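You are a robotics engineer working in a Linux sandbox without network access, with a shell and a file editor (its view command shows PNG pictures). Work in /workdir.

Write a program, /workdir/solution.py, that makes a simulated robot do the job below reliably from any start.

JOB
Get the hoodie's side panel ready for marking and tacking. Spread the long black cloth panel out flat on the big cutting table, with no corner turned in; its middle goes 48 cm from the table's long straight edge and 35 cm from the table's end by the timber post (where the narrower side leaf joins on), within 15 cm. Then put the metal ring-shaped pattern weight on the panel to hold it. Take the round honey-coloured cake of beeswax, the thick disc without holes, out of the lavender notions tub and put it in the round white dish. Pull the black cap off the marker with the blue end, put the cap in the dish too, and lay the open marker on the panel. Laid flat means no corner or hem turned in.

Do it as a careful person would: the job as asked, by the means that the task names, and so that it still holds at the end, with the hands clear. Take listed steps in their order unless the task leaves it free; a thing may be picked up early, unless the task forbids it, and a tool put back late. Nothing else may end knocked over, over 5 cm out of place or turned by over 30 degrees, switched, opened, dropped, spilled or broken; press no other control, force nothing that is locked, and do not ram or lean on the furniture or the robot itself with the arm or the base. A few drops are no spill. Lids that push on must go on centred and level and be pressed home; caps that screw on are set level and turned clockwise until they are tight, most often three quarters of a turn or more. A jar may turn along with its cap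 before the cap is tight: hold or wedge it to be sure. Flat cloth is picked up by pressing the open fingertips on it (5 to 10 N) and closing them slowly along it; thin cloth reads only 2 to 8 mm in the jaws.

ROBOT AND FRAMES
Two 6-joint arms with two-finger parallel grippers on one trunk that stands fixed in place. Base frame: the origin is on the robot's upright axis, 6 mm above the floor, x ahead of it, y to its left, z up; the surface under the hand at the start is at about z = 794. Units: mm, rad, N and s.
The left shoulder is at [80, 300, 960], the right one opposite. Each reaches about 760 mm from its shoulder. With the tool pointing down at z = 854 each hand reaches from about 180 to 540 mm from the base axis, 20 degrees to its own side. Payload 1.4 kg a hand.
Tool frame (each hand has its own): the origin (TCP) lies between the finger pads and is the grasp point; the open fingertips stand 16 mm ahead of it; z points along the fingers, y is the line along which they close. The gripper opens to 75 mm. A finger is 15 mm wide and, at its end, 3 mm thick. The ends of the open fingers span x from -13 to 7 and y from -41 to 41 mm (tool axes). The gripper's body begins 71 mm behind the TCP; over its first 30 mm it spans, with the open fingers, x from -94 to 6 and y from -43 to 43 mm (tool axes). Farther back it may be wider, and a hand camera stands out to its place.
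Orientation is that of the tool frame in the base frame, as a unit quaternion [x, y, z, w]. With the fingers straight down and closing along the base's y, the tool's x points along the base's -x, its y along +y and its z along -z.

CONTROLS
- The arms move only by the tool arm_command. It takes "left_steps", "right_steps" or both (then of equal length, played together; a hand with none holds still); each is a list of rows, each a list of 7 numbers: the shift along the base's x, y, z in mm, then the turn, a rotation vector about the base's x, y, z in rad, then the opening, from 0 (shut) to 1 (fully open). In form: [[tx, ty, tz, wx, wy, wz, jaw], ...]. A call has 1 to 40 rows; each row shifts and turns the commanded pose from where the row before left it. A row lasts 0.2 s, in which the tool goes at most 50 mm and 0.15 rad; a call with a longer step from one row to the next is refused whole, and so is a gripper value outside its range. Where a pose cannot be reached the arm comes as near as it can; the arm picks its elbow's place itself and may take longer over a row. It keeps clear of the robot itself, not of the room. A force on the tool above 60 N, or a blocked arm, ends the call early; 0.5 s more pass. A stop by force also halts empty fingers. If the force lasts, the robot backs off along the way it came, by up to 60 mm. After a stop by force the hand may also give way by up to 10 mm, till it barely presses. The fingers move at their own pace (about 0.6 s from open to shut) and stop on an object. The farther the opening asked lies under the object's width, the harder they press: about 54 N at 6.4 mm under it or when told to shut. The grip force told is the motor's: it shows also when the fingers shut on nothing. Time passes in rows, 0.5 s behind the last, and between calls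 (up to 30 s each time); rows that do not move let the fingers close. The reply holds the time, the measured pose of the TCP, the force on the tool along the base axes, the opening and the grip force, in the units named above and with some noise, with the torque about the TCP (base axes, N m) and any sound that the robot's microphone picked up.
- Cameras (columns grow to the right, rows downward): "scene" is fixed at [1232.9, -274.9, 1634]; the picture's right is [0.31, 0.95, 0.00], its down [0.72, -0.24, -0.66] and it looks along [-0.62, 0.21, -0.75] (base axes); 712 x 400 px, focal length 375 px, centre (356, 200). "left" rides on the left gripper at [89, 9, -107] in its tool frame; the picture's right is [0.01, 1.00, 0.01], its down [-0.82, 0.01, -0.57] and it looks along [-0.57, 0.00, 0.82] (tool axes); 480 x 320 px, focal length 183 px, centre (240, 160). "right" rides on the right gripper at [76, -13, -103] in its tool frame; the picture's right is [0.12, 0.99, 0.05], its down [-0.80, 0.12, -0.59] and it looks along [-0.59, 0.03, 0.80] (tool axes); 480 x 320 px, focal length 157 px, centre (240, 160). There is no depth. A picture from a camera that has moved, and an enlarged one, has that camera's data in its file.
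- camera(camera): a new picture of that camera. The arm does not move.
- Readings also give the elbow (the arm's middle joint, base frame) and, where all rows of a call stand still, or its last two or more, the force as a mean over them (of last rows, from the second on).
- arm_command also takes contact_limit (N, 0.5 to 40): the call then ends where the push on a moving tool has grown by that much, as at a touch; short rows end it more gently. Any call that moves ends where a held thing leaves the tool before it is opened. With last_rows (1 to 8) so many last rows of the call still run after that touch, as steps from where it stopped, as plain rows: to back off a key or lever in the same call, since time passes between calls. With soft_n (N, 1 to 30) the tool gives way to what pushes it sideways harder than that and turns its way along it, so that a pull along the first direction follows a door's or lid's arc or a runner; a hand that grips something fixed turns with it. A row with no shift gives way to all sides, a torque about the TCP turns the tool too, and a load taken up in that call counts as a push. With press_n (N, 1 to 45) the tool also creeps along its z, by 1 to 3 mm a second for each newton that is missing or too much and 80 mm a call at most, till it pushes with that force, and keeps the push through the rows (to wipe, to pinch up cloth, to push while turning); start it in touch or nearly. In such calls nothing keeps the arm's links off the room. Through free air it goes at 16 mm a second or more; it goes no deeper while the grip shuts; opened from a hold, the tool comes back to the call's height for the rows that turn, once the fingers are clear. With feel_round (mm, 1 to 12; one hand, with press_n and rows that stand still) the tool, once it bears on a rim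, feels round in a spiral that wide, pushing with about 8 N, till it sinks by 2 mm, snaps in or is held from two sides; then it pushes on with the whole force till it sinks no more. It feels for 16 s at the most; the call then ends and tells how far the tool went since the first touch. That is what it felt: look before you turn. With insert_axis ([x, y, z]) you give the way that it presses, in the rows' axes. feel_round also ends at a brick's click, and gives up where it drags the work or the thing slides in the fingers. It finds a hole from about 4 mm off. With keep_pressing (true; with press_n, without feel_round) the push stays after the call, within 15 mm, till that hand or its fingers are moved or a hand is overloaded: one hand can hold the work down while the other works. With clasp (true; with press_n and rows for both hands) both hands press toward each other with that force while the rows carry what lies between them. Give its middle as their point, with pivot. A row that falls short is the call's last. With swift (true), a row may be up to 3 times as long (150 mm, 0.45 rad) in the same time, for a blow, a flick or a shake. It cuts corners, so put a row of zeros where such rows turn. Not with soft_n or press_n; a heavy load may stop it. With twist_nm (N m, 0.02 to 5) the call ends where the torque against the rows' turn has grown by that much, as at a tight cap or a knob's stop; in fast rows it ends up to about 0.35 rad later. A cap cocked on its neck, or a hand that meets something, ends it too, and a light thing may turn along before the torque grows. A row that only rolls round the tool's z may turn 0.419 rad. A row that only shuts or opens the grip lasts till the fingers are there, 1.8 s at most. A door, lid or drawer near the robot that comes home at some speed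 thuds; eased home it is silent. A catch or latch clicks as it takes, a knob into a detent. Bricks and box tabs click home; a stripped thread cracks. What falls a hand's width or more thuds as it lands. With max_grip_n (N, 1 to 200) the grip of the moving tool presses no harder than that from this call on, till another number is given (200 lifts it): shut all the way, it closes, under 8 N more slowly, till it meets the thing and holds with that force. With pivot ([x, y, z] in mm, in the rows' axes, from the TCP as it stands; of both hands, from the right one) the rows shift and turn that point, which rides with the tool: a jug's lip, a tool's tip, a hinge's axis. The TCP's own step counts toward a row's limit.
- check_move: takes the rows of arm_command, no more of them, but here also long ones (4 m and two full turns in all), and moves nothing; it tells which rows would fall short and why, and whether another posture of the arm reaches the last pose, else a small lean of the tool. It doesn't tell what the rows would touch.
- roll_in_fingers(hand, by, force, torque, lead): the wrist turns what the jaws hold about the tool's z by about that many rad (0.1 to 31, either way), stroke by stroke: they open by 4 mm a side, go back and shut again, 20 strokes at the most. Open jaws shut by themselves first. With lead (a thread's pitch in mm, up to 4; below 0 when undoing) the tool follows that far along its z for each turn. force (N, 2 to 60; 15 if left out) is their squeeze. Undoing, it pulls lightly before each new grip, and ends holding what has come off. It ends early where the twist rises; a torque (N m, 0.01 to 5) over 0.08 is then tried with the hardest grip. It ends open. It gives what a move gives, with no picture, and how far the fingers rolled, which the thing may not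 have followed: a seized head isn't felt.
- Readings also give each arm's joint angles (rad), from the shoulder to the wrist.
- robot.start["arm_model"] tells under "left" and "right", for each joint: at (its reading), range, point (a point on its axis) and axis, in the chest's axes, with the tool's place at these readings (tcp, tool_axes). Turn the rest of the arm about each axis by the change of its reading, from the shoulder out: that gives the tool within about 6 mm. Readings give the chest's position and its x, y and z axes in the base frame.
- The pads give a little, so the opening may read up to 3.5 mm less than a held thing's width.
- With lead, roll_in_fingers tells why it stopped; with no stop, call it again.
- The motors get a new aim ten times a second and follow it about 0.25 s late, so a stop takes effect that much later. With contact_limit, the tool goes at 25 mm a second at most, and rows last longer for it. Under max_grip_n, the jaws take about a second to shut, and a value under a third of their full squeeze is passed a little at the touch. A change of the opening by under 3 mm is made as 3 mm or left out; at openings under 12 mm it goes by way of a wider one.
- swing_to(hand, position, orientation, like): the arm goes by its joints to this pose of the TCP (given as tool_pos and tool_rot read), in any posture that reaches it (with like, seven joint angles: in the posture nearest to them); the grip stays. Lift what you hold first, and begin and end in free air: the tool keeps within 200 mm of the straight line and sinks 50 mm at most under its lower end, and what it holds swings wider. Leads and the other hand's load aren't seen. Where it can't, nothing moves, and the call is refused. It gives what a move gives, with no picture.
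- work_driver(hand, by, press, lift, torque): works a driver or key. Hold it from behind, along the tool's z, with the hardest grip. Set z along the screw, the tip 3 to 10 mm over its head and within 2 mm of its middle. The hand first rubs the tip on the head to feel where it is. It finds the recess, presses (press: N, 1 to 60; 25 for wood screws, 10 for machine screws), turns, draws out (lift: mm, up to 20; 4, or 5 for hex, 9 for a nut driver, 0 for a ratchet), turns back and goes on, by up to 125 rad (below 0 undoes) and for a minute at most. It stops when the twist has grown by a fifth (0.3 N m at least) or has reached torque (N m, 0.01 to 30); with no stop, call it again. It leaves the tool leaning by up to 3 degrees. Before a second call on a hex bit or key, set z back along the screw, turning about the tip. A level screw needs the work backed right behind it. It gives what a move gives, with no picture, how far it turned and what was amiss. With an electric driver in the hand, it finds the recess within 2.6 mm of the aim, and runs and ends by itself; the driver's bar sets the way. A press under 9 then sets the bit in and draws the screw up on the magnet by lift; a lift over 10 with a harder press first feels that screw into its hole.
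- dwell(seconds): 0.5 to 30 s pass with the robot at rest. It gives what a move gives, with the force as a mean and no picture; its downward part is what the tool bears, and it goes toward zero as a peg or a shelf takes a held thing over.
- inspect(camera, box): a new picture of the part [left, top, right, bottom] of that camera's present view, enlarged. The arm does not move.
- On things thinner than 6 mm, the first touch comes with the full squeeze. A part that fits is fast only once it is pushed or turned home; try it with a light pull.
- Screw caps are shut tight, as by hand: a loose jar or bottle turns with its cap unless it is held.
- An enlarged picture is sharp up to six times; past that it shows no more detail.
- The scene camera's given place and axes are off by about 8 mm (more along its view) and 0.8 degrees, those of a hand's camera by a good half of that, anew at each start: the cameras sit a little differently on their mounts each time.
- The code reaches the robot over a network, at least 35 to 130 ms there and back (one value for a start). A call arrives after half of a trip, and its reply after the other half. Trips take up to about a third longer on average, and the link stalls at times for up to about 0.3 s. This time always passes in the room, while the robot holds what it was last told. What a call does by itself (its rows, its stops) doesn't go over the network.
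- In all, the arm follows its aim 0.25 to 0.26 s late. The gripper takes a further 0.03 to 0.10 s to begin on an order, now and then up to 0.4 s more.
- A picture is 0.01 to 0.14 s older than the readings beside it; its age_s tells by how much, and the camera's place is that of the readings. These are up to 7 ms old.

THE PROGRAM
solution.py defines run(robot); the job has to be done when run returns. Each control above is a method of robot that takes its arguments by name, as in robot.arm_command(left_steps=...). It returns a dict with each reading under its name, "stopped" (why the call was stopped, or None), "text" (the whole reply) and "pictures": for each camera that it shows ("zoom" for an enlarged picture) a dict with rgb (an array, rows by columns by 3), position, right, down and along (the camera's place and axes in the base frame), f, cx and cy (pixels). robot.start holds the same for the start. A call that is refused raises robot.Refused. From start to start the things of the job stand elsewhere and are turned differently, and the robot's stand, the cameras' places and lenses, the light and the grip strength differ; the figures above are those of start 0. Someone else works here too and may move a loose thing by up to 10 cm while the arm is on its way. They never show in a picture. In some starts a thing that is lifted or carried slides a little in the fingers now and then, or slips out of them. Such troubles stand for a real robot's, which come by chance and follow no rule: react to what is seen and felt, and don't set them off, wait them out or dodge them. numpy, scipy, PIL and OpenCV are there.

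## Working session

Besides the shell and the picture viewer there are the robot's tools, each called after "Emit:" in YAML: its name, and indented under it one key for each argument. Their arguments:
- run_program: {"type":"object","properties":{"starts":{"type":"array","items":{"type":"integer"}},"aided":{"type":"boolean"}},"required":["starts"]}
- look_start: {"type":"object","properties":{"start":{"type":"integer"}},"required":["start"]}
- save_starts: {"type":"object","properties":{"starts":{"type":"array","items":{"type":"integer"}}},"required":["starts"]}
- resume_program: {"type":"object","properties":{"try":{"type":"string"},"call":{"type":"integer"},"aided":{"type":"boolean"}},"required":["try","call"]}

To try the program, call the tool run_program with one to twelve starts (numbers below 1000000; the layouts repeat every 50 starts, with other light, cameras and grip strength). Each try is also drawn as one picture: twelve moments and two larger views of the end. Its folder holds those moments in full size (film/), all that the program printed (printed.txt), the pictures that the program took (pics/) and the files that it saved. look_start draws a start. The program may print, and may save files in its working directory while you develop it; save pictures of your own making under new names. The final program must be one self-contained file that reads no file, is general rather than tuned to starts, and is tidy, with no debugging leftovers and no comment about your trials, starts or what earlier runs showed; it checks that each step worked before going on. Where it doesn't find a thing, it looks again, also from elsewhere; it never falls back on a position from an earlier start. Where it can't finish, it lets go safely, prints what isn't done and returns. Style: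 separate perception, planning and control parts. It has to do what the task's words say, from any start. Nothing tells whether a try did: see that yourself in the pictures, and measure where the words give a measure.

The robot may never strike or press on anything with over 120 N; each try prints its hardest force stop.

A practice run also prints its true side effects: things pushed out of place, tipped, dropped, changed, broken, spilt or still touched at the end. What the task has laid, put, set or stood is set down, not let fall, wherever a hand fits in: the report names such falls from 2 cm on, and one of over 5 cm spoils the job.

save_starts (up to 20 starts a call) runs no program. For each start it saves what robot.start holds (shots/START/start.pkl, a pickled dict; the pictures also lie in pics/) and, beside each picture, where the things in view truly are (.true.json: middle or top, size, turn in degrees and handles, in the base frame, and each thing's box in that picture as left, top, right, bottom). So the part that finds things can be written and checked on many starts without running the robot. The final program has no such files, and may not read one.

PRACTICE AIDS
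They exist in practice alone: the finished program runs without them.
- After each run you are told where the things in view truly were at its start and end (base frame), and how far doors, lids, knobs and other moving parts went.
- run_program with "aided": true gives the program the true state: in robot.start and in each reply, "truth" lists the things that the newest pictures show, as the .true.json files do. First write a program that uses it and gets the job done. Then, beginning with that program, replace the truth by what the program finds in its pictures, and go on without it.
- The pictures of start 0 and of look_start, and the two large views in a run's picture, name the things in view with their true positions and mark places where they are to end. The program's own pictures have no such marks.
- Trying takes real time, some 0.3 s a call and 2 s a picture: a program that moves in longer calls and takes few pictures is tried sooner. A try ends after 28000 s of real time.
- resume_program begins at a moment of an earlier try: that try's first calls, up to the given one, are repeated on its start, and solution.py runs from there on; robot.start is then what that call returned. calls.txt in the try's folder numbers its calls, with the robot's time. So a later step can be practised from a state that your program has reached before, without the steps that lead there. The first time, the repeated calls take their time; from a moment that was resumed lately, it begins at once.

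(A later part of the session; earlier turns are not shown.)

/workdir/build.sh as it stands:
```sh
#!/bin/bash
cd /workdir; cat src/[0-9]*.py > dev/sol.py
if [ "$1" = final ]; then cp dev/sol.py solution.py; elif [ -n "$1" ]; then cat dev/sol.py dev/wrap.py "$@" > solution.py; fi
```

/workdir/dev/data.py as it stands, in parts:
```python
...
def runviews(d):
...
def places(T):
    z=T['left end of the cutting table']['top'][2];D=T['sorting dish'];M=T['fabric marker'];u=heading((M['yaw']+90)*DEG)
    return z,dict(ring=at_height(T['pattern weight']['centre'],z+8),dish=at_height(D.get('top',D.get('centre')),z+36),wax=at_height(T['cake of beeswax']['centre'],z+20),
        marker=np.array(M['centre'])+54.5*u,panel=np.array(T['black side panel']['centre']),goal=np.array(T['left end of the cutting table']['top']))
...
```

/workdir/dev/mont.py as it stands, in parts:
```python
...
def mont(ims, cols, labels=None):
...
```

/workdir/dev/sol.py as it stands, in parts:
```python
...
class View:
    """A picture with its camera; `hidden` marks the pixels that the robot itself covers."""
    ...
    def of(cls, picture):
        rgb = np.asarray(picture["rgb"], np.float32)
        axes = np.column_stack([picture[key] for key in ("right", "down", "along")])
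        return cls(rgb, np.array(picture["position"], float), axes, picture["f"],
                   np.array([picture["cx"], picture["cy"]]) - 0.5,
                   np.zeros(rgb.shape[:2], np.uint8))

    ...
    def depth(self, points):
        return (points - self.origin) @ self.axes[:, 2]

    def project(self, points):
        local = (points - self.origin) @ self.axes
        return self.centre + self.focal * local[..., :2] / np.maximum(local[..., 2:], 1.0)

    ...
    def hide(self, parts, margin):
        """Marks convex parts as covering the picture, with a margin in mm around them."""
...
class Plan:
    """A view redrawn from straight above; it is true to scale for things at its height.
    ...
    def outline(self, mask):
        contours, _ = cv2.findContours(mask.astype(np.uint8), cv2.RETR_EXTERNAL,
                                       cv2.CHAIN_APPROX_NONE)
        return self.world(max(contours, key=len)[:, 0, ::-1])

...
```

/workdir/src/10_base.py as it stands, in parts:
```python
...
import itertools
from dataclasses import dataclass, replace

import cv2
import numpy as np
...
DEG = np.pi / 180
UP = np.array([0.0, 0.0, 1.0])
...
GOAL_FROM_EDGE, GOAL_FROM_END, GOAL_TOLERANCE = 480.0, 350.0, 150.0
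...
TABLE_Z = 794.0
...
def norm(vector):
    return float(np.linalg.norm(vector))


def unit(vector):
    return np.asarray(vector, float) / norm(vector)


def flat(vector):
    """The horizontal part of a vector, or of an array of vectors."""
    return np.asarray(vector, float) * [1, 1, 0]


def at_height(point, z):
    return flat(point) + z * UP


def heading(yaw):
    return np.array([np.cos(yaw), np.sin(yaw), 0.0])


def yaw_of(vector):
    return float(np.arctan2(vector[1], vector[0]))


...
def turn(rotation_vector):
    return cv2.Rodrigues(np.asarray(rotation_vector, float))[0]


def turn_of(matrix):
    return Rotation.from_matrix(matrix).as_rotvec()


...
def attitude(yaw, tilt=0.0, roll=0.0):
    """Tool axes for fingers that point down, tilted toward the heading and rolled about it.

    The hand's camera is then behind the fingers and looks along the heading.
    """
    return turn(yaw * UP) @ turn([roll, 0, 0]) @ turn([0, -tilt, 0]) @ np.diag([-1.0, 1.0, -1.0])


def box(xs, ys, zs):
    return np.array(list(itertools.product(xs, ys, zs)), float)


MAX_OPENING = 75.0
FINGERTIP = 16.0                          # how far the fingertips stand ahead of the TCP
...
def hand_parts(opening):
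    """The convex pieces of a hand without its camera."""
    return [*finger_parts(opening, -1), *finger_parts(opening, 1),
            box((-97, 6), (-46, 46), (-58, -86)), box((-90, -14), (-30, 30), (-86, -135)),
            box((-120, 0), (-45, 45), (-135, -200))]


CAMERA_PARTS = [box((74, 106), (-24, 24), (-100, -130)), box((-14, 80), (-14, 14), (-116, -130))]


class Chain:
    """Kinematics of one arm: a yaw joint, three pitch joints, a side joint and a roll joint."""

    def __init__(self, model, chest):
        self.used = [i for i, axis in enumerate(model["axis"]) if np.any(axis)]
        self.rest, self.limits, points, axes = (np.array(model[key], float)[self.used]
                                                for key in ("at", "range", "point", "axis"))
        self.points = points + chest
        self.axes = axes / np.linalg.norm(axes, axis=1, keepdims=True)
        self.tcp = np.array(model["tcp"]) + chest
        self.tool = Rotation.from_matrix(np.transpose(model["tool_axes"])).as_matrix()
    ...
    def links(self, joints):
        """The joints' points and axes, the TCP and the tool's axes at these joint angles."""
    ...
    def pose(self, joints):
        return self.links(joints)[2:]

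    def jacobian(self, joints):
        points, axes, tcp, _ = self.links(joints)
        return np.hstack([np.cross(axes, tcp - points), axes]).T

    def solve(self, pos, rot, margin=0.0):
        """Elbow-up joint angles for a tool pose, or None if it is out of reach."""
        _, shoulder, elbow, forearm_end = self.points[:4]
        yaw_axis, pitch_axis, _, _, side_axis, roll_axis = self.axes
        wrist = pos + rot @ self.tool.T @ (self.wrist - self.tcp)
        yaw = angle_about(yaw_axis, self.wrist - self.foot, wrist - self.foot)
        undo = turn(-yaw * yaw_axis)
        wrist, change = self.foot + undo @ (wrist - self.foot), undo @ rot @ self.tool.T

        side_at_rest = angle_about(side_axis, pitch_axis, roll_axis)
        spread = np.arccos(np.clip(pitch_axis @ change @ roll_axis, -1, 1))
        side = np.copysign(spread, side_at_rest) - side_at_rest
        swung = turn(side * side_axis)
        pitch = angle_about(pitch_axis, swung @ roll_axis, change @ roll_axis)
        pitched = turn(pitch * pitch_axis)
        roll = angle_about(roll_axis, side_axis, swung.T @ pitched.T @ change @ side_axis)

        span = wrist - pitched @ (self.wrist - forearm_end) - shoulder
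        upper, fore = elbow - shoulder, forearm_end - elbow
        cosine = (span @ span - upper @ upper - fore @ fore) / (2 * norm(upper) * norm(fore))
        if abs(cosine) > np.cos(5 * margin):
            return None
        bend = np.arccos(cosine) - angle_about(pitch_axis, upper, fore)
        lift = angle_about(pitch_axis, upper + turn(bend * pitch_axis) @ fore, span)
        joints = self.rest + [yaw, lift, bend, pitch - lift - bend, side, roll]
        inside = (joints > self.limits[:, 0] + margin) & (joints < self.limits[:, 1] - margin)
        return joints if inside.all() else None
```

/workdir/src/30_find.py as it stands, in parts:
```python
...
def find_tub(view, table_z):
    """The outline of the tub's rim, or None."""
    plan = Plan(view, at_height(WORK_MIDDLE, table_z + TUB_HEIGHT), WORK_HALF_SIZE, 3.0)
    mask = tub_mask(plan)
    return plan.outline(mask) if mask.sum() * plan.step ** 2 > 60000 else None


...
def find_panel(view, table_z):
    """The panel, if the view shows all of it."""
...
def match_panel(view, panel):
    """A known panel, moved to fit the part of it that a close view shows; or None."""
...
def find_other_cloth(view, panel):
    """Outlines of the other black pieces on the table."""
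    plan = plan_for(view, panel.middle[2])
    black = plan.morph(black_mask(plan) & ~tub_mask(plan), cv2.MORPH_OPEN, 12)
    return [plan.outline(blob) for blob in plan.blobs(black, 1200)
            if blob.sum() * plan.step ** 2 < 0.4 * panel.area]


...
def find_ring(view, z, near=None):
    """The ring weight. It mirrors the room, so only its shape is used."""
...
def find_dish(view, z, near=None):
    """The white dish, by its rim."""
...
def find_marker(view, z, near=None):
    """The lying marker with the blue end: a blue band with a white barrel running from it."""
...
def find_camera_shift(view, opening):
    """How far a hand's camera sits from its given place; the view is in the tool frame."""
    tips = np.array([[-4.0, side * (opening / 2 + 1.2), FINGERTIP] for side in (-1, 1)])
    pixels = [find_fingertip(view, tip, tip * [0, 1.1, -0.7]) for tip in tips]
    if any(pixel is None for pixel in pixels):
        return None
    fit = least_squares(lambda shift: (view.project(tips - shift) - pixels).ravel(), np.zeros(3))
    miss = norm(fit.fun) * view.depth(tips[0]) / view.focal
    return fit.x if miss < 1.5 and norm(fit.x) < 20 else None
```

```bash
cd /workdir && sed -i 's/tips = np.array(\[\[-4.0, side/tips = np.array([[6.0, side/' src/30_find.py && python - <<'E'
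s=open('/workdir/src/10_base.py').read()
s=s.replace('''def box(xs''','''class Pose(NamedTuple):
    """Where the TCP is and how the tool's axes lie."""
    pos: np.ndarray
    rot: np.ndarray

    @classmethod
    def putting(cls, tool_point, place, rot):
        """The pose in which a point of the tool lies at a place."""
        return cls(place - rot @ tool_point, rot)

    def shifted(self, shift):
        return Pose(self.pos + shift, self.rot)

    def raised_to(self, z):
        return Pose(at_height(self.pos, max(z, self.pos[2])), self.rot)

    def carry(self, tool_points):
        return self.pos + tool_points @ self.rot.T

    def local(self, points):
        return (points - self.pos) @ self.rot

    def line_to(self, end, pace):
        """Poses along the straight way to another pose, at most `pace` apart."""
        shift, twist = end.pos - self.pos, turn_of(end.rot @ self.rot.T)
        count = int(max(norm(shift) / pace, norm(twist) / 0.12)) + 1
        return [Pose(self.pos + part * shift, turn(part * twist) @ self.rot)
                for part in np.arange(1, count + 1) / count]


def box(xs''')
s=s.replace("from dataclasses import dataclass, replace\n","from dataclasses import dataclass, replace\nfrom typing import Callable, NamedTuple\n")
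s=s.replace('''        return self.links(joints)[2:]
''','''        return Pose(*self.links(joints)[2:])
''')
s=s.replace('''    def solve(self, pos, rot, margin=0.0):
        """Elbow-up joint angles for a tool pose, or None if it is out of reach."""
''','''    def reaches(self, *poses):
        """Whether all these poses can be taken with some room left in every joint."""
        return all(self.solve(pose, 0.06) is not None for pose in poses)

    def within_reach(self, pose):
        """The pose itself, or the nearest reachable one toward the middle of the arm's range."""
        middle = self.foot + 330 * unit(flat(pose.pos - self.foot))
        way = Pose(at_height(middle, min(pose.pos[2], 990)), pose.rot)
        return next((p for p in [pose, *pose.line_to(way, 3)] if self.reaches(p)), None)

    def swing(self, start, end, pace):
        """Poses along the way by the joints from one pose to another; None if out of reach."""
        first, last = self.solve(start), self.solve(end)
        if first is None or last is None:
            return None
        poses = [start]
        count = int(max(norm(last - first) / 0.1, 1.2 * norm(end.pos - start.pos) / pace)) + 1
        for joints in np.linspace(first, last, count + 1)[1:]:
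            poses += poses[-1].line_to(self.pose(joints), pace)
        return poses[1:]

    def pushing(self, pose, force):
        """The pose to ask for, so that the soft joints rest in this pose under this push."""
        joints = self.solve(pose)
        if joints is None:
            return None
        return self.pose(joints + force @ self.jacobian(joints)[:3] / JOINT_STIFFNESS)

    def solve(self, pose, margin=0.0):
        """Elbow-up joint angles for a tool pose, or None if it is out of reach."""
        pos, rot = pose
''')
s=s.replace('''

class Chain:''','''JOINT_STIFFNESS = np.array([80e3, 80e3, 80e3, 10e3, 10e3, 10e3])      # N mm per rad


def edge_points(parts, count=5):
    """Points along all edges and diagonals of convex parts."""
    return np.vstack([np.linspace(a, b, count) for part in parts
                      for a, b in itertools.combinations(part, 2)])


def hand_points(opening):
    return np.unique(edge_points(hand_parts(opening) + CAMERA_PARTS).round(1), axis=0)


class Chain:''')
s=s.replace("(-116, -130))]JOINT","(-116, -130))]\nJOINT")
open('/workdir/src/10_base.py','w').write(s)
E
cat > src/40_plan.py <<'E'


# ======================================================================================
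# Planning
# ======================================================================================

COMPASS = np.array([heading(yaw) for yaw in np.arange(0, 360, 7.5) * DEG])
TIP_CORNER = np.array([6.0, 0.0, FINGERTIP])      # where tilted fingers touch a flat top


class Obstacle:
    """An upright convex prism around some points, grown by a radius, up to a height."""

    def __init__(self, points, radius, top):
        self.support = (np.atleast_2d(points) @ COMPASS.T).max(axis=0) + radius
        self.top = top

    def aside(self, points):
        """How far points lie outside its ground plan; negative inside."""
        return (points @ COMPASS.T - self.support).max(axis=-1)

    def gap(self, points):
        low = points[points[:, 2] < self.top + 40]
        return np.maximum(self.aside(low), low[:, 2] - self.top).min(initial=40.0)


def clearance(points, obstacles):
    return min((obstacle.gap(points) for obstacle in obstacles), default=40.0)


def best_of(options):
    """Of (score, option) pairs, the option with the highest score, or None."""
    return max(options, key=lambda pair: pair[0], default=(0, None))[1]


def plan_route(chain, start, end, body, obstacles, table_z, pace):
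    """The lowest way from one pose to another on which the body keeps clear of the obstacles."""
    for lift in (35, 50, 70, 95, 120, 145, 170):
        up, over = (chain.within_reach(pose.raised_to(table_z + lift)) for pose in (start, end))
        if up is None or over is None:
            continue
        across = chain.swing(up, over, pace)
        swept = np.vstack([pose.carry(body) for pose in across])
        if lift == 170 or min(clearance(swept, obstacles), swept[:, 2].min() - table_z) > 16:
            return start.line_to(up, pace) + across + over.line_to(end, pace)
    return None


def plan_slide(chain, panel, goal, obstacles):
    """Hand poses that slide the panel by its middle toward the goal without it meeting a thing.

    The panel may be turned on the way. Its near end has to stay within easy reach.
    """
    hem = panel.outline[::8] - panel.middle
    hand = hand_points(PRESS_OPENING)
    outward = unit(flat(goal - chain.foot))
    sideways = np.cross(UP, outward)
    short = max(norm(flat(goal - chain.foot)) - SLIDE_REACH, 0)
    parts = np.linspace(0, 1, 21)

    def stages(end, twist, early):
        return [(panel.middle + part * flat(end - panel.middle), twist * min(1, part / early))
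                for part in parts]

    options = []
    for back, aside, twist in itertools.product(short + np.array([0, 20, 40, 60]), (-50, -25, 0, 25, 50),
                                                np.arange(-30, 76, 15) * DEG):
        end = goal - back * outward + aside * sideways
        miss = np.hypot(back, aside)
        near_end = norm(flat(end - panel.length / 2 * heading(panel.yaw + twist) - chain.foot))
        rot = attitude(yaw_of(end - chain.foot), SLIDE_TILT)
        last = Pose.putting(TIP_CORNER, at_height(end, panel.middle[2]), rot)
        if miss > GOAL_TOLERANCE - 15 or not chain.reaches(last):
            continue
        hand_gap = clearance(last.carry(hand), obstacles)
        for early in (0.1, 0.3, 0.6):
            swept = np.vstack([middle + hem @ turn(angle * UP).T
                               for middle, angle in stages(end, twist, early)[1:]])
            score = (min(clearance(swept, obstacles), hand_gap + 10, 32) - (miss / 50) ** 3
                     - 0.15 * max(near_end - 450, 0) - 2 * abs(twist) + early)
            options.append((score, (end, twist, early, rot)))
    if not options:
        return None
    end, twist, early, rot = best_of(options)
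    return [Pose.putting(TIP_CORNER, middle, turn((angle - twist) * UP) @ rot)
            for middle, angle in stages(end, twist, early)]


PRESS_OPENING, SLIDE_TILT, SLIDE_REACH = 66.0, 35 * DEG, 622.0
E
cat > src/50_control.py <<'E'


# ======================================================================================
# Control
# ======================================================================================

class Trouble(Exception):
    """A step did not go as it should; the message tells what was seen or felt."""


class Arm:
    """One arm with its hand. Its joints are soft, so the pose it aims at is kept track of."""

    def __init__(self, rig, name):
        self.rig, self.name = rig, name
        start = rig.readings
        self.chain = Chain(start["arm_model"][name], np.array(start["chest position"]))
        self.aim, self.jaw = self.pose, min(self.opening, MAX_OPENING)
        self.held_width = None
        self.camera_shift = None

    def reading(self, key):
        return np.array(self.rig.readings[f"{self.name}_{key}"], float)

    @property
    def pose(self):
        return Pose(self.reading("tool_pos"), Rotation.from_quat(self.reading("tool_rot")).as_matrix())

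    @property
    def opening(self):
        return float(self.reading("opening"))

    def play(self, poses, **options):
        """Aims at these poses one after the other, a row each."""
        if poses is None or any(pose is None for pose in poses):
            raise Trouble(f"the {self.name} hand cannot reach there")
        for first in range(0, len(poses), 40):
            aims = [self.aim, *poses[first:first + 40]]
            rows = [[*(b.pos - a.pos), *turn_of(b.rot @ a.rot.T), self.jaw / MAX_OPENING]
                    for a, b in zip(aims, aims[1:])]
            reply = self.rig.command(**{f"{self.name}_steps": np.array(rows).tolist()}, **options)
            fell_short = "out of reach" in reply["text"]
            self.aim = self.pose if reply["stopped"] or fell_short else aims[-1]
            self.rig.check_holds()
            if reply["stopped"] or fell_short:
                raise Trouble(reply["stopped"] or f"the {self.name} arm fell short")

    def line(self, pose, pace=30.0):
        self.play(self.aim.line_to(pose, pace))

    def move(self, pose, pace=12.0):
        """A straight move that ends in this pose itself, by aiming off as much as the arm sags."""
        now = self.pose
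        aim = Pose(self.aim.pos + pose.pos - now.pos, pose.rot @ now.rot.T @ self.aim.rot)
        if self.chain.solve(aim, 0.02) is None:
            aim = self.chain.within_reach(aim)
        self.play(aim and self.aim.line_to(aim, pace))

    def settle(self, pose, tolerance=2.0):
        for _ in range(4):
            self.move(pose)
            if norm(self.pose.pos - pose.pos) < tolerance:
                return

    def touch_down(self, pose, early=12.0, late=22.0):
        """Lowers the hand from just above a pose until it is borne; tells whether it is."""
        self.settle(pose.shifted((early + 10) * UP), 4.0)
        self.move(pose.shifted(early * UP), 6.0)
        self.free_lag = self.pose.pos[2] - self.aim.pos[2]
        while self.pose.pos[2] > pose.pos[2] - late:
            drift = flat(pose.pos - self.pose.pos) * (self.bearing() < 2)
            self.line(self.aim.shifted(0.6 * drift - 5 * UP), 6.0)
            if self.bearing() > 8:
                return True
        return False

    def bearing(self):
        """How far the hand is held up by what it stands on."""
        return self.pose.pos[2] - self.aim.pos[2] - self.free_lag

    def push(self, poses, force, pace=8.0):
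        """Goes through the poses while pushing on what the hand touches with this force."""
        aims = [self.aim]
        for pose in poses:
            aim = self.chain.pushing(pose, force)
            if aim is None:
                raise Trouble(f"the {self.name} hand cannot push there")
            aims += aims[-1].line_to(aim, pace)
        self.play(aims[1:])

    def open_to(self, opening):
        self.jaw, self.held_width = min(opening, MAX_OPENING), None
        self.play([self.aim])

    def grip(self, width, force):
        """Shuts the fingers; tells whether they hold something of about this width."""
        self.jaw = 0.0
        self.play([self.aim] * 4, max_grip_n=force)
        if not width - 5 < self.opening < width + 4:
            return False
        self.held_width = self.opening
        return True


class Rig:
    """The robot: its latest readings, its two arms and its cameras."""

    def __init__(self, robot):
        self.robot, self.readings = robot, robot.start
        self.arms = self.left, self.right = Arm(self, "left"), Arm(self, "right")
        self.scene_camera = View.of(robot.start["pictures"]["scene"])
        self.scene_shift = np.zeros(3)

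    def command(self, **arguments):
        try:
            self.readings = self.robot.arm_command(**arguments)
        except self.robot.Refused as refusal:
            raise Trouble(f"a move was refused: {refusal}") from refusal
        return self.readings

    def check_holds(self):
        for arm in self.arms:
            if arm.held_width and arm.opening < 0.6 * arm.held_width:
                arm.held_width = None
                raise Trouble(f"a thing has slipped out of the {arm.name} hand")

    def mask_arms(self, view, carrier=None):
        for arm in self.arms:
            parts = [arm.pose.carry(part) for part in hand_parts(arm.opening)]
            if arm is not carrier:
                joints = arm.chain.links(arm.reading("joint angles")[arm.chain.used])[0]
                girth = box(*[(-35, 35)] * 3)
                parts += [arm.pose.carry(part) for part in CAMERA_PARTS]
                parts += [np.vstack([a + girth, b + girth]) for a, b in zip(joints, joints[1:5])]
            view.hide(parts, 3 if arm is carrier else 20)
        return view

    def hand_view(self, arm):
        view = View.of(self.robot.camera(camera=arm.name)["pictures"][arm.name])
        if arm.camera_shift is not None:
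            view.origin += arm.pose.rot @ arm.camera_shift
        return self.mask_arms(view, arm)

    def scene_view(self, near=None, half_size=0.0):
        """The scene camera's view, or the part of it around a place, enlarged."""
        if near is None:
            picture = self.robot.camera(camera="scene")["pictures"]["scene"]
        else:
            camera, near = self.scene_camera, near - self.scene_shift
            size = np.array(camera.hidden.shape[::-1])
            half = np.array([1.2, 1.0]) * half_size * camera.focal / camera.depth(near)
            middle = np.clip(camera.project(near), half, size - half)
            frame = np.concatenate([middle - half, middle + half]).astype(int).tolist()
            picture = self.robot.inspect(camera="scene", box=frame)["pictures"]["zoom"]
        view = View.of(picture)
        view.origin += self.scene_shift
        return self.mask_arms(view)
E
cat > dev/wrap.py <<'E'


# ---- dev wrapper
import pickle, builtins, time, traceback
np.set_printoptions(precision=1,suppress=True,linewidth=200)
LOG=[];TRUTH={};_out=open('trace.txt','w')
def dbg(*a): builtins.print(f'[{len(LOG)-1}]',*a,file=_out,flush=True)
def print(*a): dbg('PRINT',*a); builtins.print(*a)
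def caller():
    return '<'.join(f.name for f in traceback.extract_stack()[-9:-2][::-1] if f.name not in('command','play','call','run','main','<module>','<lambda>'))
class Spy:
    def __init__(s,r): s._r=r; s.start=r.start; s.Refused=r.Refused; s.note('start',r.start,{})
    def note(s,tag,rep,kw):
        LOG.append((tag,dict(rep,kw=kw)))
        for x in rep.get('truth') or []: TRUTH[x['name']]=x
    def __getattr__(s,n):
        f=getattr(s._r,n)
        def call(**kw):
            rep=f(**kw); s.note(caller(),rep,kw)
            if n=='arm_command':
                ex=[l for l in rep['text'].split('\n') if not l.startswith(('t:','left_','right_','chest','right joints','left joints','stops so'))]
                if ex: dbg('TEXT',ex)
            return rep
        return call
_play=Arm.play
def play(self,poses,**o):
    try: _play(self,poses,**o)
    finally: dbg(f"t={self.rig.readings['t']:.0f} {self.name[0]} n={len(poses or [])}",self.pose.pos,'lag',self.pose.pos-self.aim.pos,turn_of(self.pose.rot@self.aim.rot.T)/DEG,'F',self.reading('wrist_force'),'T',self.reading('torque')*10,'o',self.opening,caller()[:50])
Arm.play=play
def _spyfind(name):
    f=globals()[name]
    def g(view,*a,**k):
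        r=f(view,*a,**k); d=r
        if isinstance(r,Panel): d=(r.middle,round(r.yaw/DEG),round(r.length),round(r.area))
        elif isinstance(r,np.ndarray) and r.ndim>1: d=r.mean(0)
        dbg(name,d); CALLS.append((len(LOG)-1,name,replace(view,rgb=view.rgb.astype(np.uint8)).__dict__,[x.__dict__ if isinstance(x,Panel) else x for x in a])); return r
    globals()[name]=g
CALLS=[]
for _n in [n for n in list(globals()) if n in('find_ring','find_dish','find_wax','find_marker','find_cap','find_panel','match_panel','find_table','find_table_end','find_camera_shift','find_tub')]: _spyfind(_n)
_run=globals().get('run')
def run(robot):
    try: (globals().get('main') or _run)(Spy(robot))
    except Exception:
        dbg(traceback.format_exc()); raise
    finally: pickle.dump(LOG,open('log.pkl','wb')); pickle.dump(CALLS,open('calls.pkl','wb'))
def cloth():
    c=TRUTH['black side panel']; return c['centre'],c['lies_open'],c['top_z']
E
cat > dev/x1.py <<'E'
def main(robot):
    rig=Rig(robot); R=rig.right; z=TABLE_Z
    for a,p,y in((rig.left,[250,480,1000],30),(R,[200,-600,1000],-30)):
        a.jaw=75.
        a.line(a.chain.within_reach(Pose(at_height(a.pose.pos,990),attitude(0,3*DEG))))
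        a.play(a.chain.swing(a.aim,Pose(np.array(p,float),attitude(y*DEG,10*DEG)),40))
    park=R.aim
    v=rig.scene_view(); panel=find_panel(v,z); tub=find_tub(v,z); other=find_other_cloth(v,panel)
    vz=rig.scene_view(np.array([420,-180,z]),260)
    ring=find_ring(vz,z+8);dish=find_dish(vz,z+36);mk=find_marker(vz,z+12)
    G=np.array(TRUTH['left end of the cutting table']['top']); goal=G+flat(panel.middle-TRUTH['black side panel']['centre'])
    def obst(d): return [Obstacle(o+d,0,z+8) for o in other]+[Obstacle(tub+d,0,z+100),Obstacle(ring.pos+d,31,z+8+40),Obstacle(dish.pos+d,60,z+36),Obstacle([mk.pos+d-9*mk.axis,mk.pos+d+128*mk.axis],8,z+16)]
    def flatobs(d):
        o=obst(d)
        for x in o: x.top=z+100
        return o
    way=plan_slide(R.chain,panel,goal,flatobs(0))
    R.jaw=PRESS_OPENING
    R.play(plan_route(R.chain,R.aim,Pose(panel.middle+[-10,0,100],attitude(panel.yaw,5*DEG)),hand_points(75),obst(0),z,40))
    hv=rig.hand_view(R); m=match_panel(hv,panel); d=m.middle-panel.middle
    R.play(plan_route(R.chain,R.aim,way[0].shifted(d+55*UP),hand_points(75),obst(d),z,40))
    hv=rig.hand_view(R); m=match_panel(hv,m); d=m.middle-panel.middle
    dbg('true',cloth(),'twist',turn_of(way[-1].rot@way[0].rot.T)/DEG,'end',way[-1].carry(TIP_CORNER)-goal)
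    ok=R.touch_down(way[0].shifted(d),22,30); d[2]=R.pose.pos[2]-way[0].pos[2]; dbg('touch',ok,d)
    way=[w.shifted(d) for w in way]
    N=7
    R.push(way[:1],-N*UP)
    u=unit(flat(way[-1].pos-way[0].pos)); o=[]
    for k in range(1,21,4):
        R.push(way[k:k+4],-N*UP+0.3*N*u); w=way[k+3]
        rig.scene_view(w.pos,250); dbg('   err',R.pose.pos-w.pos,turn_of(w.rot.T@R.pose.rot)/DEG,cloth()); o.append(cloth()[2]-G[2])
    now=R.pose
    R.push([now],0*UP); R.line(R.chain.within_reach(now.shifted(25*UP)),8); R.line(R.chain.within_reach(now.shifted(60*UP)))
    R.play(plan_route(R.chain,R.aim,park,hand_points(75),obst(d),z,40))
    p2=find_panel(rig.scene_view(),z)
    print('tops',o,cloth(),'miss',norm(flat(cloth()[0]-G)),'plan',norm(flat(way[-1].carry(TIP_CORNER)-d-goal)),'twist',turn_of(way[-1].rot@way[0].rot.T)[2]/DEG,p2 and ((p2.yaw-panel.yaw)/DEG,p2.length/panel.length,p2.area/panel.area))
E
./build.sh dev/x1.py && cd dev && python -c "import sol"
```

```text
(no output)
```

Emit:
run_program:
  starts: [0,24,10,19]
  aided: true

```text
start 0: the program crashed; ended at 14 s after 7 calls; force stops 0; side effects: pattern weight lies mostly off the cloth; marker blue lies mostly off the cloth; picture: runs/009_start0/film.png
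truly, at the start (base frame, mm): black side panel middle [541.0, -436.0, 795.0], its own corners [[367.0, -392.0, 795.0], [376.0, -504.0, 795.0], [712.0, -474.0, 795.0], [703.0, -363.0, 795.0]], 100% lying open; left end of the cutting table top [759.0, -170.0, 794.0], turned -84.0 degrees; pattern weight middle [344.0, -121.0, 798.0], turned -149.0 degrees; cake of beeswax middle [470.0, 40.0, 806.0], turned -42.0 degrees; sorting dish top [471.0, -114.0, 801.0], turned -71.0 degrees; fabric marker middle [377.0, -321.0, 801.0], turned -69.0 degrees; spool of thread middle [346.0, 206.0, 823.0], turned -87.0 degrees; spool of thread middle [405.0, 257.0, 823.0], turned -87.0 degrees; spool of thread middle [394.0, 217.0, 823.0], turned -87.0 degrees; thread cone middle [371.0, 155.0, 843.0], turned -87.0 degrees; thread cone middle [457.0, 230.0, 843.0], turned -87.0 degrees; spool of thread middle [462.0, 277.0, 823.0], turned -87.0 degrees; marker cap middle [326.0, -340.0, 801.0], turned -69.0 degrees; spare button middle [315.0, 129.0, 799.0], turned -87.0 degrees; thimble middle [352.0, 105.0, 808.0], turned -87.0 degrees; card of bias binding middle [437.0, 156.0, 803.0], turned -79.0 degrees
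truly, at the end (base frame, mm): black side panel middle [541.0, -436.0, 795.0], its own corners [[367.0, -392.0, 795.0], [376.0, -504.0, 795.0], [712.0, -474.0, 795.0], [703.0, -363.0, 795.0]], 100% lying open; left end of the cutting table top [759.0, -170.0, 794.0], turned -84.0 degrees; pattern weight middle [344.0, -121.0, 798.0], turned -149.0 degrees; cake of beeswax middle [470.0, 40.0, 806.0], turned -42.0 degrees; sorting dish top [471.0, -114.0, 801.0], turned -71.0 degrees; fabric marker middle [377.0, -321.0, 801.0], turned -69.0 degrees; marker cap middle [326.0, -340.0, 801.0], turned -69.0 degrees; spool of thread middle [405.0, 257.0, 823.0], turned -87.0 degrees; spool of thread middle [346.0, 206.0, 823.0], turned -87.0 degrees; spool of thread middle [462.0, 277.0, 823.0], turned -87.0 degrees; sorting dish middle [471.0, -114.0, 812.0], turned -71.0 degrees; spool of thread middle [394.0, 217.0, 823.0], turned -87.0 degrees; thread cone middle [457.0, 230.0, 843.0], turned -87.0 degrees; thread cone middle [371.0, 155.0, 843.0], turned -87.0 degrees; reel of ribbon middle [520.0, 261.0, 805.0], turned -87.0 degrees; spare button middle [315.0, 129.0, 799.0], turned -87.0 degrees
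truly, parts that move: top left chest drawer slides from 0 (shut) to 323 (open) mm: 0 at the start, 0 to 0 on the way, 0 at the end
Traceback (most recent call last):
  File "solution.py", line 983, in run
    try: (globals().get('main') or _run)(Spy(robot))
         ~~~~~~~~~~~~~~~~~~~~~~~~~~~~~~~^^^^^^^^^^^^
  File "solution.py", line 1007, in main
    R.play(plan_route(R.chain,R.aim,Pose(panel.middle+[-10,0,100],attitude(panel.yaw,5*DEG)),hand_points(75),obst(0),z,40))
    ~~~~~~^^^^^^^^^^^^^^^^^^^^^^^^^^^^^^^^^^^^^^^^^^^^^^^^^^^^^^^^^^^^^^^^^^^^^^^^^^^^^^^^^^^^^^^^^^^^^^^^^^^^^^^^^^^^^^^^^
  File "solution.py", line 968, in play
    try: _play(self,poses,**o)
         ~~~~~^^^^^^^^^^^^^^^^
  File "solution.py", line 830, in play
    raise Trouble(reply["stopped"] or f"the {self.name} arm fell short")
<run_path>.Trouble: the right arm fell short

start 24: the program crashed; ended at 34 s after 25 calls; force stops 0; side effects: gusset is still touched; pattern weight lies mostly off the cloth; marker blue lies mostly off the cloth; picture: runs/009_start24/film.png
truly, at the start (base frame, mm): black side panel middle [553.0, -351.0, 805.0], its own corners [[379.0, -307.0, 805.0], [388.0, -419.0, 805.0], [724.0, -389.0, 805.0], [715.0, -277.0, 805.0]], 100% lying open; left end of the cutting table top [770.0, -84.0, 803.0], turned -83.0 degrees; pattern weight middle [494.0, -192.0, 807.0], turned -96.0 degrees; cake of beeswax middle [485.0, 116.0, 815.0], turned -78.0 degrees; sorting dish top [484.0, -23.0, 810.0], turned -102.0 degrees; fabric marker middle [390.0, -233.0, 811.0], turned -84.0 degrees; spool of thread middle [368.0, 288.0, 832.0], turned -89.0 degrees; thread cone middle [391.0, 235.0, 852.0], turned -89.0 degrees; marker cap middle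 [336.0, -238.0, 811.0], turned -84.0 degrees; spare button middle [334.0, 212.0, 809.0], turned -89.0 degrees; spool of thread middle [417.0, 296.0, 832.0], turned -89.0 degrees; spool of thread middle [430.0, 335.0, 832.0], turned -89.0 degrees; thimble middle [370.0, 187.0, 817.0], turned -89.0 degrees; spare button middle [340.0, 179.0, 808.0], turned -59.0 degrees; thread cone middle [480.0, 306.0, 852.0], turned -89.0 degrees; card of bias binding middle [457.0, 233.0, 812.0], turned -81.0 degrees
truly, at the end (base frame, mm): black side panel middle [644.0, -234.0, 805.0], its own corners [[517.0, -361.0, 805.0], [617.0, -411.0, 805.0], [763.0, -107.0, 805.0], [663.0, -57.0, 805.0]], 100% lying open; left end of the cutting table top [770.0, -84.0, 803.0], turned -83.0 degrees; pattern weight middle [494.0, -192.0, 807.0], turned -96.0 degrees; cake of beeswax middle [485.0, 116.0, 815.0], turned -78.0 degrees; sorting dish top [484.0, -23.0, 810.0], turned -102.0 degrees; fabric marker middle [390.0, -233.0, 811.0], turned -84.0 degrees; sorting dish middle [484.0, -23.0, 821.0], turned -102.0 degrees; spool of thread middle [368.0, 288.0, 832.0], turned -89.0 degrees; spool of thread middle [430.0, 335.0, 832.0], turned -89.0 degrees; spool of thread middle [417.0, 296.0, 832.0], turned -89.0 degrees; spool of thread middle [487.0, 353.0, 832.0], turned -89.0 degrees; thread cone middle [391.0, 235.0, 852.0], turned -89.0 degrees; thread cone middle [480.0, 306.0, 852.0], turned -89.0 degrees; wooden bead middle [590.0, 120.0, 814.0], turned -89.0 degrees; spare button middle [334.0, 212.0, 809.0], turned -89.0 degrees; wooden bead middle [587.0, 138.0, 814.0], turned -89.0 degrees
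Traceback (most recent call last):
  File "solution.py", line 983, in run
    try: (globals().get('main') or _run)(Spy(robot))
         ~~~~~~~~~~~~~~~~~~~~~~~~~~~~~~~^^^^^^^^^^^^
  File "solution.py", line 1018, in main
    R.push(way[k:k+4],-N*UP+0.3*N*u); w=way[k+3]
    ~~~~~~^^^^^^^^^^^^^^^^^^^^^^^^^^
  File "solution.py", line 871, in push
    raise Trouble(f"the {self.name} hand cannot push there")
<run_path>.Trouble: the right hand cannot push there

start 10: the program crashed; ended at 14 s after 7 calls; force stops 0; side effects: pattern weight lies mostly off the cloth; marker blue lies mostly off the cloth; picture: runs/009_start10/film.png
truly, at the start (base frame, mm): black side panel middle [530.0, -507.0, 804.0], its own corners [[363.0, -442.0, 804.0], [358.0, -553.0, 804.0], [695.0, -566.0, 804.0], [700.0, -454.0, 804.0]], 100% lying open; left end of the cutting table top [779.0, -269.0, 803.0], turned -91.0 degrees; pattern weight middle [530.0, -287.0, 807.0], turned 158.0 degrees; cake of beeswax middle [523.0, -5.0, 815.0], turned -91.0 degrees; sorting dish top [489.0, -162.0, 810.0], turned -81.0 degrees; fabric marker middle [374.0, -384.0, 810.0], turned -102.0 degrees; spool of thread middle [446.0, 208.0, 832.0], turned -84.0 degrees; marker cap middle [321.0, -371.0, 810.0], turned -102.0 degrees; spool of thread middle [502.0, 231.0, 832.0], turned -84.0 degrees; spool of thread middle [438.0, 167.0, 832.0], turned -84.0 degrees; spool of thread middle [390.0, 154.0, 832.0], turned -84.0 degrees; thread cone middle [499.0, 183.0, 852.0], turned -84.0 degrees; sorting dish middle [489.0, -162.0, 821.0], turned -81.0 degrees; reel of ribbon middle [561.0, 217.0, 814.0], turned -84.0 degrees; thread cone middle [418.0, 104.0, 852.0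], turned -84.0 degrees; card of bias binding middle [484.0, 108.0, 812.0], turned -76.0 degrees
truly, at the end (base frame, mm): black side panel middle [530.0, -507.0, 804.0], its own corners [[363.0, -442.0, 804.0], [358.0, -553.0, 804.0], [695.0, -566.0, 804.0], [700.0, -454.0, 804.0]], 100% lying open; left end of the cutting table top [779.0, -269.0, 803.0], turned -91.0 degrees; pattern weight middle [530.0, -287.0, 807.0], turned 158.0 degrees; cake of beeswax middle [523.0, -5.0, 815.0], turned -91.0 degrees; sorting dish top [489.0, -162.0, 810.0], turned -81.0 degrees; fabric marker middle [374.0, -384.0, 810.0], turned -102.0 degrees; marker cap middle [321.0, -371.0, 810.0], turned -102.0 degrees; sorting dish middle [489.0, -162.0, 821.0], turned -81.0 degrees; spool of thread middle [446.0, 208.0, 832.0], turned -84.0 degrees; spool of thread middle [502.0, 231.0, 832.0], turned -84.0 degrees; spool of thread middle [390.0, 154.0, 832.0], turned -84.0 degrees; spool of thread middle [438.0, 167.0, 832.0], turned -84.0 degrees; thread cone middle [499.0, 183.0, 852.0], turned -84.0 degrees; thread cone middle [418.0, 104.0, 852.0], turned -84.0 degrees; reel of ribbon middle [561.0, 217.0, 814.0], turned -84.0 degrees
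Traceback (most recent call last):
  File "solution.py", line 983, in run
    try: (globals().get('main') or _run)(Spy(robot))
         ~~~~~~~~~~~~~~~~~~~~~~~~~~~~~~~^^^^^^^^^^^^
  File "solution.py", line 1007, in main
    R.play(plan_route(R.chain,R.aim,Pose(panel.middle+[-10,0,100],attitude(panel.yaw,5*DEG)),hand_points(75),obst(0),z,40))
    ~~~~~~^^^^^^^^^^^^^^^^^^^^^^^^^^^^^^^^^^^^^^^^^^^^^^^^^^^^^^^^^^^^^^^^^^^^^^^^^^^^^^^^^^^^^^^^^^^^^^^^^^^^^^^^^^^^^^^^^
  File "solution.py", line 968, in play
    try: _play(self,poses,**o)
         ~~~~~^^^^^^^^^^^^^^^^
  File "solution.py", line 830, in play
    raise Trouble(reply["stopped"] or f"the {self.name} arm fell short")
<run_path>.Trouble: the right arm fell short

start 19: the program crashed; ended at 40 s after 31 calls; force stops 0; side effects: gusset is still touched; pattern weight lies mostly off the cloth; marker blue lies mostly off the cloth; picture: runs/009_start19/film.png
truly, at the start (base frame, mm): black side panel middle [407.0, -540.0, 794.0], its own corners [[248.0, -459.0, 794.0], [231.0, -569.0, 794.0], [565.0, -615.0, 794.0], [582.0, -504.0, 794.0]], 100% lying open; left end of the cutting table top [678.0, -328.0, 793.0], turned -96.0 degrees; pattern weight middle [254.0, -257.0, 796.0], turned 121.0 degrees; cake of beeswax middle [438.0, -50.0, 804.0], turned -131.0 degrees; sorting dish top [389.0, -205.0, 799.0], turned -102.0 degrees; fabric marker middle [258.0, -394.0, 800.0], turned -110.0 degrees; marker cap middle [207.0, -375.0, 800.0], turned -110.0 degrees; spool of thread middle [407.0, 174.0, 821.0], turned -95.0 degrees; spool of thread middle [341.0, 133.0, 821.0], turned -95.0 degrees; spool of thread middle [390.0, 136.0, 821.0], turned -95.0 degrees; sorting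 dish middle [389.0, -205.0, 811.0], turned -102.0 degrees; spool of thread middle [466.0, 185.0, 821.0], turned -95.0 degrees; thread cone middle [454.0, 139.0, 841.0], turned -95.0 degrees; thread cone middle [358.0, 78.0, 841.0], turned -95.0 degrees; spare button middle [299.0, 62.0, 798.0], turned -95.0 degrees; reel of ribbon middle [521.0, 160.0, 803.0], turned -95.0 degrees
truly, at the end (base frame, mm): black side panel middle [609.0, -399.0, 794.0], its own corners [[430.0, -408.0, 794.0], [471.0, -512.0, 794.0], [783.0, -384.0, 794.0], [742.0, -281.0, 794.0]], 100% lying open; left end of the cutting table top [678.0, -328.0, 793.0], turned -96.0 degrees; pattern weight middle [254.0, -257.0, 796.0], turned 121.0 degrees; cake of beeswax middle [438.0, -50.0, 804.0], turned -131.0 degrees; sorting dish top [389.0, -205.0, 799.0], turned -102.0 degrees; fabric marker middle [258.0, -394.0, 800.0], turned -110.0 degrees; sorting dish middle [389.0, -205.0, 811.0], turned -102.0 degrees; wooden bead middle [543.0, -58.0, 804.0], turned -95.0 degrees; purple bead middle [578.0, -32.0, 802.0], turned -95.0 degrees; wooden bead middle [543.0, -40.0, 804.0], turned -95.0 degrees; big wooden button middle [605.0, -17.0, 799.0], turned -75.0 degrees; purple bead middle [582.0, -19.0, 802.0], turned -95.0 degrees; wooden bead middle [541.0, -21.0, 804.0], turned -95.0 degrees; purple bead middle [587.0, -6.0, 802.0], turned -95.0 degrees; spool of thread middle [407.0, 174.0, 821.0], turned -95.0 degrees; card of press studs middle [626.0, 19.0, 800.0], turned -110.0 degrees
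Traceback (most recent call last):
  File "solution.py", line 983, in run
    try: (globals().get('main') or _run)(Spy(robot))
         ~~~~~~~~~~~~~~~~~~~~~~~~~~~~~~~^^^^^^^^^^^^
  File "solution.py", line 1018, in main
    R.push(way[k:k+4],-N*UP+0.3*N*u); w=way[k+3]
    ~~~~~~^^^^^^^^^^^^^^^^^^^^^^^^^^
  File "solution.py", line 871, in push
    raise Trouble(f"the {self.name} hand cannot push there")
<run_path>.Trouble: the right hand cannot push there
```

```bash
cd /workdir && sed -i 's/dbg(traceback.format_exc()); raise/dbg(traceback.format_exc()); print("CRASH",traceback.format_exc()[-160:])/' dev/wrap.py && grep -h TEXT runs/009_start{0,10}/trace.txt; cut -c1-150 runs/009_start24/trace.txt | grep '^\[' | sed 's/  */ /g'; grep -h -e err -e touch\  -e true runs/009_start19/trace.txt
```

```text
[7] TEXT ['right hand out of reach, approached as far as the arm can: row 18 (row 18: joint 4 at its end (1 is at the shoulder); short by 22.0 mm and 0.0 rad)']
[7] TEXT ['right hand out of reach, approached as far as the arm can: row 17 (row 17: joint 4 at its end (1 is at the shoulder); short by 24.0 mm and 0.0 rad)']
[1] t=1 l n=4 [306.2 297. 986.3] lag [-0.1 -0.9 -3.7] [-0.3 1.1 -0.2] F [-0.2 0.9 -3. ] T [-0.5 -0.4 -0.4] o 74.9 line<_run_code<_run_module_as_mai
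[2] t=4 l n=8 [251.2 482. 997.3] lag [ 1.2 2. -2.7] [-0.2 0.5 0. ] F [3.8 4.7 2.9] T [-0.6 0.3 -0.4] o 74.9 _run_code<_run_module_as_main
[3] t=5 r n=4 [ 396.1 -303.3 983.4] lag [-0.9 -0.3 -6.6] [-0.2 0.8 -0.1] F [-1.1 0.8 -3.2] T [-0.1 -0.1 -0.5] o 74.9 line<_run_code<_run_module_as_
[4] t=8 r n=13 [ 200.5 -601. 997.6] lag [ 0.5 -1. -2.4] [ 0.5 0.7 -0.2] F [ 2.6 -4.6 1.1] T [-0.3 0.5 -0.5] o 74.9 _run_code<_run_module_as_main
[5] find_panel (array([ 530.2, -371. , 795. ]), 5, 352, 38976)
[5] find_tub [477.2 221.4 846. ]
[6] find_ring Sighting(pos=array([ 472. , -206.7, 802. ]), axis=None, capped=False)
[6] find_dish Sighting(pos=array([461.8, -31.9, 830. ]), axis=None, capped=False)
[6] find_marker Sighting(pos=array([ 417.5, -243.3, 806. ]), axis=array([-1. , -0.1, 0. ]), capped=np.True_)
[7] t=14 r n=17 [ 518.9 -370.7 898.2] lag [-1.3 0.3 3.2] [ 0.1 -0.4 0.1] F [-10.1 1.2 -2.6] T [ 0.2 -0.5 -0.1] o 66.0 _run_code<_run_module_as_
[8] match_panel (array([ 559.9, -354.5, 795. ]), 1, 352, 38976)
[9] t=18 r n=17 [ 555.4 -353.1 860.6] lag [-1.3 -1.5 -5.9] [0.5 1.1 0.2] F [ 2.1 -1.9 -1.5] T [0.3 0.1 0.8] o 66.0 _run_code<_run_module_as_main
[10] match_panel (array([ 600.1, -356.3, 795. ]), 3, 352, 38976)
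[10] true ([553.0, -351.0, 805.0], 1.0, 806.0) twist [ 0. -0. 60.] end [-95.9 -1.3 -8. ]
[11] t=20 r n=4 [ 596.9 -352.3 852.7] lag [-1.3 -0.3 3.2] [ 0.3 -0.4 0. ] F [-9. -0.9 -0.7] T [ 0.1 -0.6 0.4] o 66.0 move<settle<touch_down<_run_
[12] t=20 r n=1 [ 597.5 -353.1 842.9] lag [-0.7 0. 2.6] [ 0.1 -0.5 -0.1] F [-6.7 -0.6 -1.1] T [ 0.4 -0.3 0.1] o 66.0 move<settle<touch_down<_run_
[13] t=21 r n=2 [ 599.5 -353.7 839.4] lag [ 1.9 -0.3 8.4] [-0.1 -0.8 -0.4] F [ 0.4 -0.5 1. ] T [0.3 0.5 0.1] o 66.0 move<touch_down<_run_code<_run_
[14] t=22 r n=1 [ 598.2 -353.6 833.5] lag [ 2.1 -0.3 7.5] [-0. -0.7 -0.4] F [1.1 0.5 1.7] T [-0.3 0.6 -0.1] o 66.0 line<touch_down<_run_code<_run_
[15] t=23 r n=1 [ 597.5 -353.5 828.9] lag [ 2.2 -0.3 7.9] [-0.1 -0.7 -0.3] F [ 0.1 -0.6 2.3] T [0.1 0.5 0.2] o 66.0 line<touch_down<_run_code<_run_
[16] t=24 r n=1 [ 597.9 -353.3 824.9] lag [ 3. -0.1 8.9] [-0.1 -1. -0.4] F [ 0. -0.1 2.1] T [0.1 0.1 0.1] o 66.0 line<touch_down<_run_code<_run_
[17] t=24 r n=1 [ 600.3 -353.6 824.3] lag [ 6. -0.3 13.3] [-0.1 -1.7 -0.4] F [0.9 0.8 2.6] T [0.1 0.1 0.4] o 66.0 line<touch_down<_run_code<_run_mod
[18] t=25 r n=1 [ 602.9 -354.2 823.7] lag [ 8.6 -0.9 17.7] [-0.1 -2.4 -0.5] F [-0.3 0.5 3.5] T [0.3 0.2 0.1] o 66.0 line<touch_down<_run_code<_run_
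[18] touch True [69.8 14.8 12.2]
[19] t=26 r n=4 [ 600.8 -353.1 822.2] lag [32.4 -4.3 34.2] [-1.1 -8.7 -0.7] F [-2.2 -0.3 4.9] T [ 0.4 -0.3 0.1] o 66.0 push<_run_code<_run_module_a
[20] t=29 r n=10 [ 617.8 -298.2 822. ] lag [ 22.6 -10.9 35. ] [-0.9 -6.2 -2. ] F [-10.3 -2.5 6.8] T [ 0.8 -1.3 -0.3] o 65.8 push<_run_code<_run_m
[21] err [-2.5 3.4 -1.7] [-0.8 0.9 0.9] ([577.0, -314.0, 805.0], 1.0, 806.0)
[22] t=31 r n=8 [ 642.2 -246.2 822.3] lag [25.2 -7.4 38.1] [-0.1 -6.8 -1.6] F [-0.5 -2.1 5.1] T [ 1. 0.6 -0.1] o 66.0 push<_run_code<_run_module_a
[23] err [-2.1 3.7 -1.4] [-0.8 0.3 0.7] ([609.0, -276.0, 805.0], 1.0, 806.0)
[24] t=34 r n=8 [ 665.9 -194.1 822.2] lag [24.2 -4. 40.8] [ 0.5 -6.7 -1.4] F [-8.5 -2.3 4.7] T [ 0.9 0.5 -0.4] o 65.8 push<_run_code<_run_module_a
[25] err [-2.8 4.1 -1.5] [-0.6 0.2 0.7] ([644.0, -234.0, 805.0], 1.0, 806.0)
[25] Traceback (most recent call last):
[10] true ([407.0, -540.0, 794.0], 1.0, 795.0) twist [-0.  0. 30.] end [-42.6   2.2   2. ]
[22] touch True [ 61.8   5.8 -11.2]
[25]    err [0.5 4.5 0.2] [-0.9 -0.3  0.8] ([457.0, -521.0, 794.0], 1.0, 795.0)
[27]    err [-0.2  5.1 -0.1] [-1.8 -0.7  0.4] ([508.0, -490.0, 794.0], 1.0, 795.0)
[29]    err [ 1.3  5.3 -0.4] [-1.7 -0.9  0.2] ([555.0, -446.0, 794.0], 1.0, 795.0)
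[31]    err [3.9 5.7 3.8] [-1.4 -1.4  0.1] ([609.0, -399.0, 794.0], 1.0, 795.0)
```

```bash
cd /workdir/dev && cat > v3.py <<'E'
from data import *
ims=[];lab=[]
for d in sorted(glob.glob('../runs/008_*')):
    T,V,_=runviews(d);z,P=places(T);yaw=(T['left end of the cutting table']['yaw']+90)*DEG
    for v in ([x for x in V if x[1]=='left' and x[0]=='survey'][0][2],V[0][2]):
        p=Plan(v,P['goal']+300*heading(yaw+np.pi/2)+60*heading(yaw),(200,400),2,yaw)
        im=np.clip(p.rgb[...,::-1]*200,0,255).astype(np.uint8).copy(); im[~p.seen]=im[~p.seen]//2+np.uint8([60,0,0])
        ims.append(im[::-1,::-1]);lab.append(d[-7:])
cv2.imwrite('../view/a.png',mont(ims,4,lab))
E
python v3.py
```

```text
Traceback (most recent call last):
  File "/workdir/dev/v3.py", line 5, in <module>
    for v in ([x for x in V if x[1]=='left' and x[0]=='survey'][0][2],V[0][2]):
              ~~~~~~~~~~~~~~~~~~~~~~~~~~~~~~~~~~~~~~~~~~~~~~~~~^^^
IndexError: list index out of range
```

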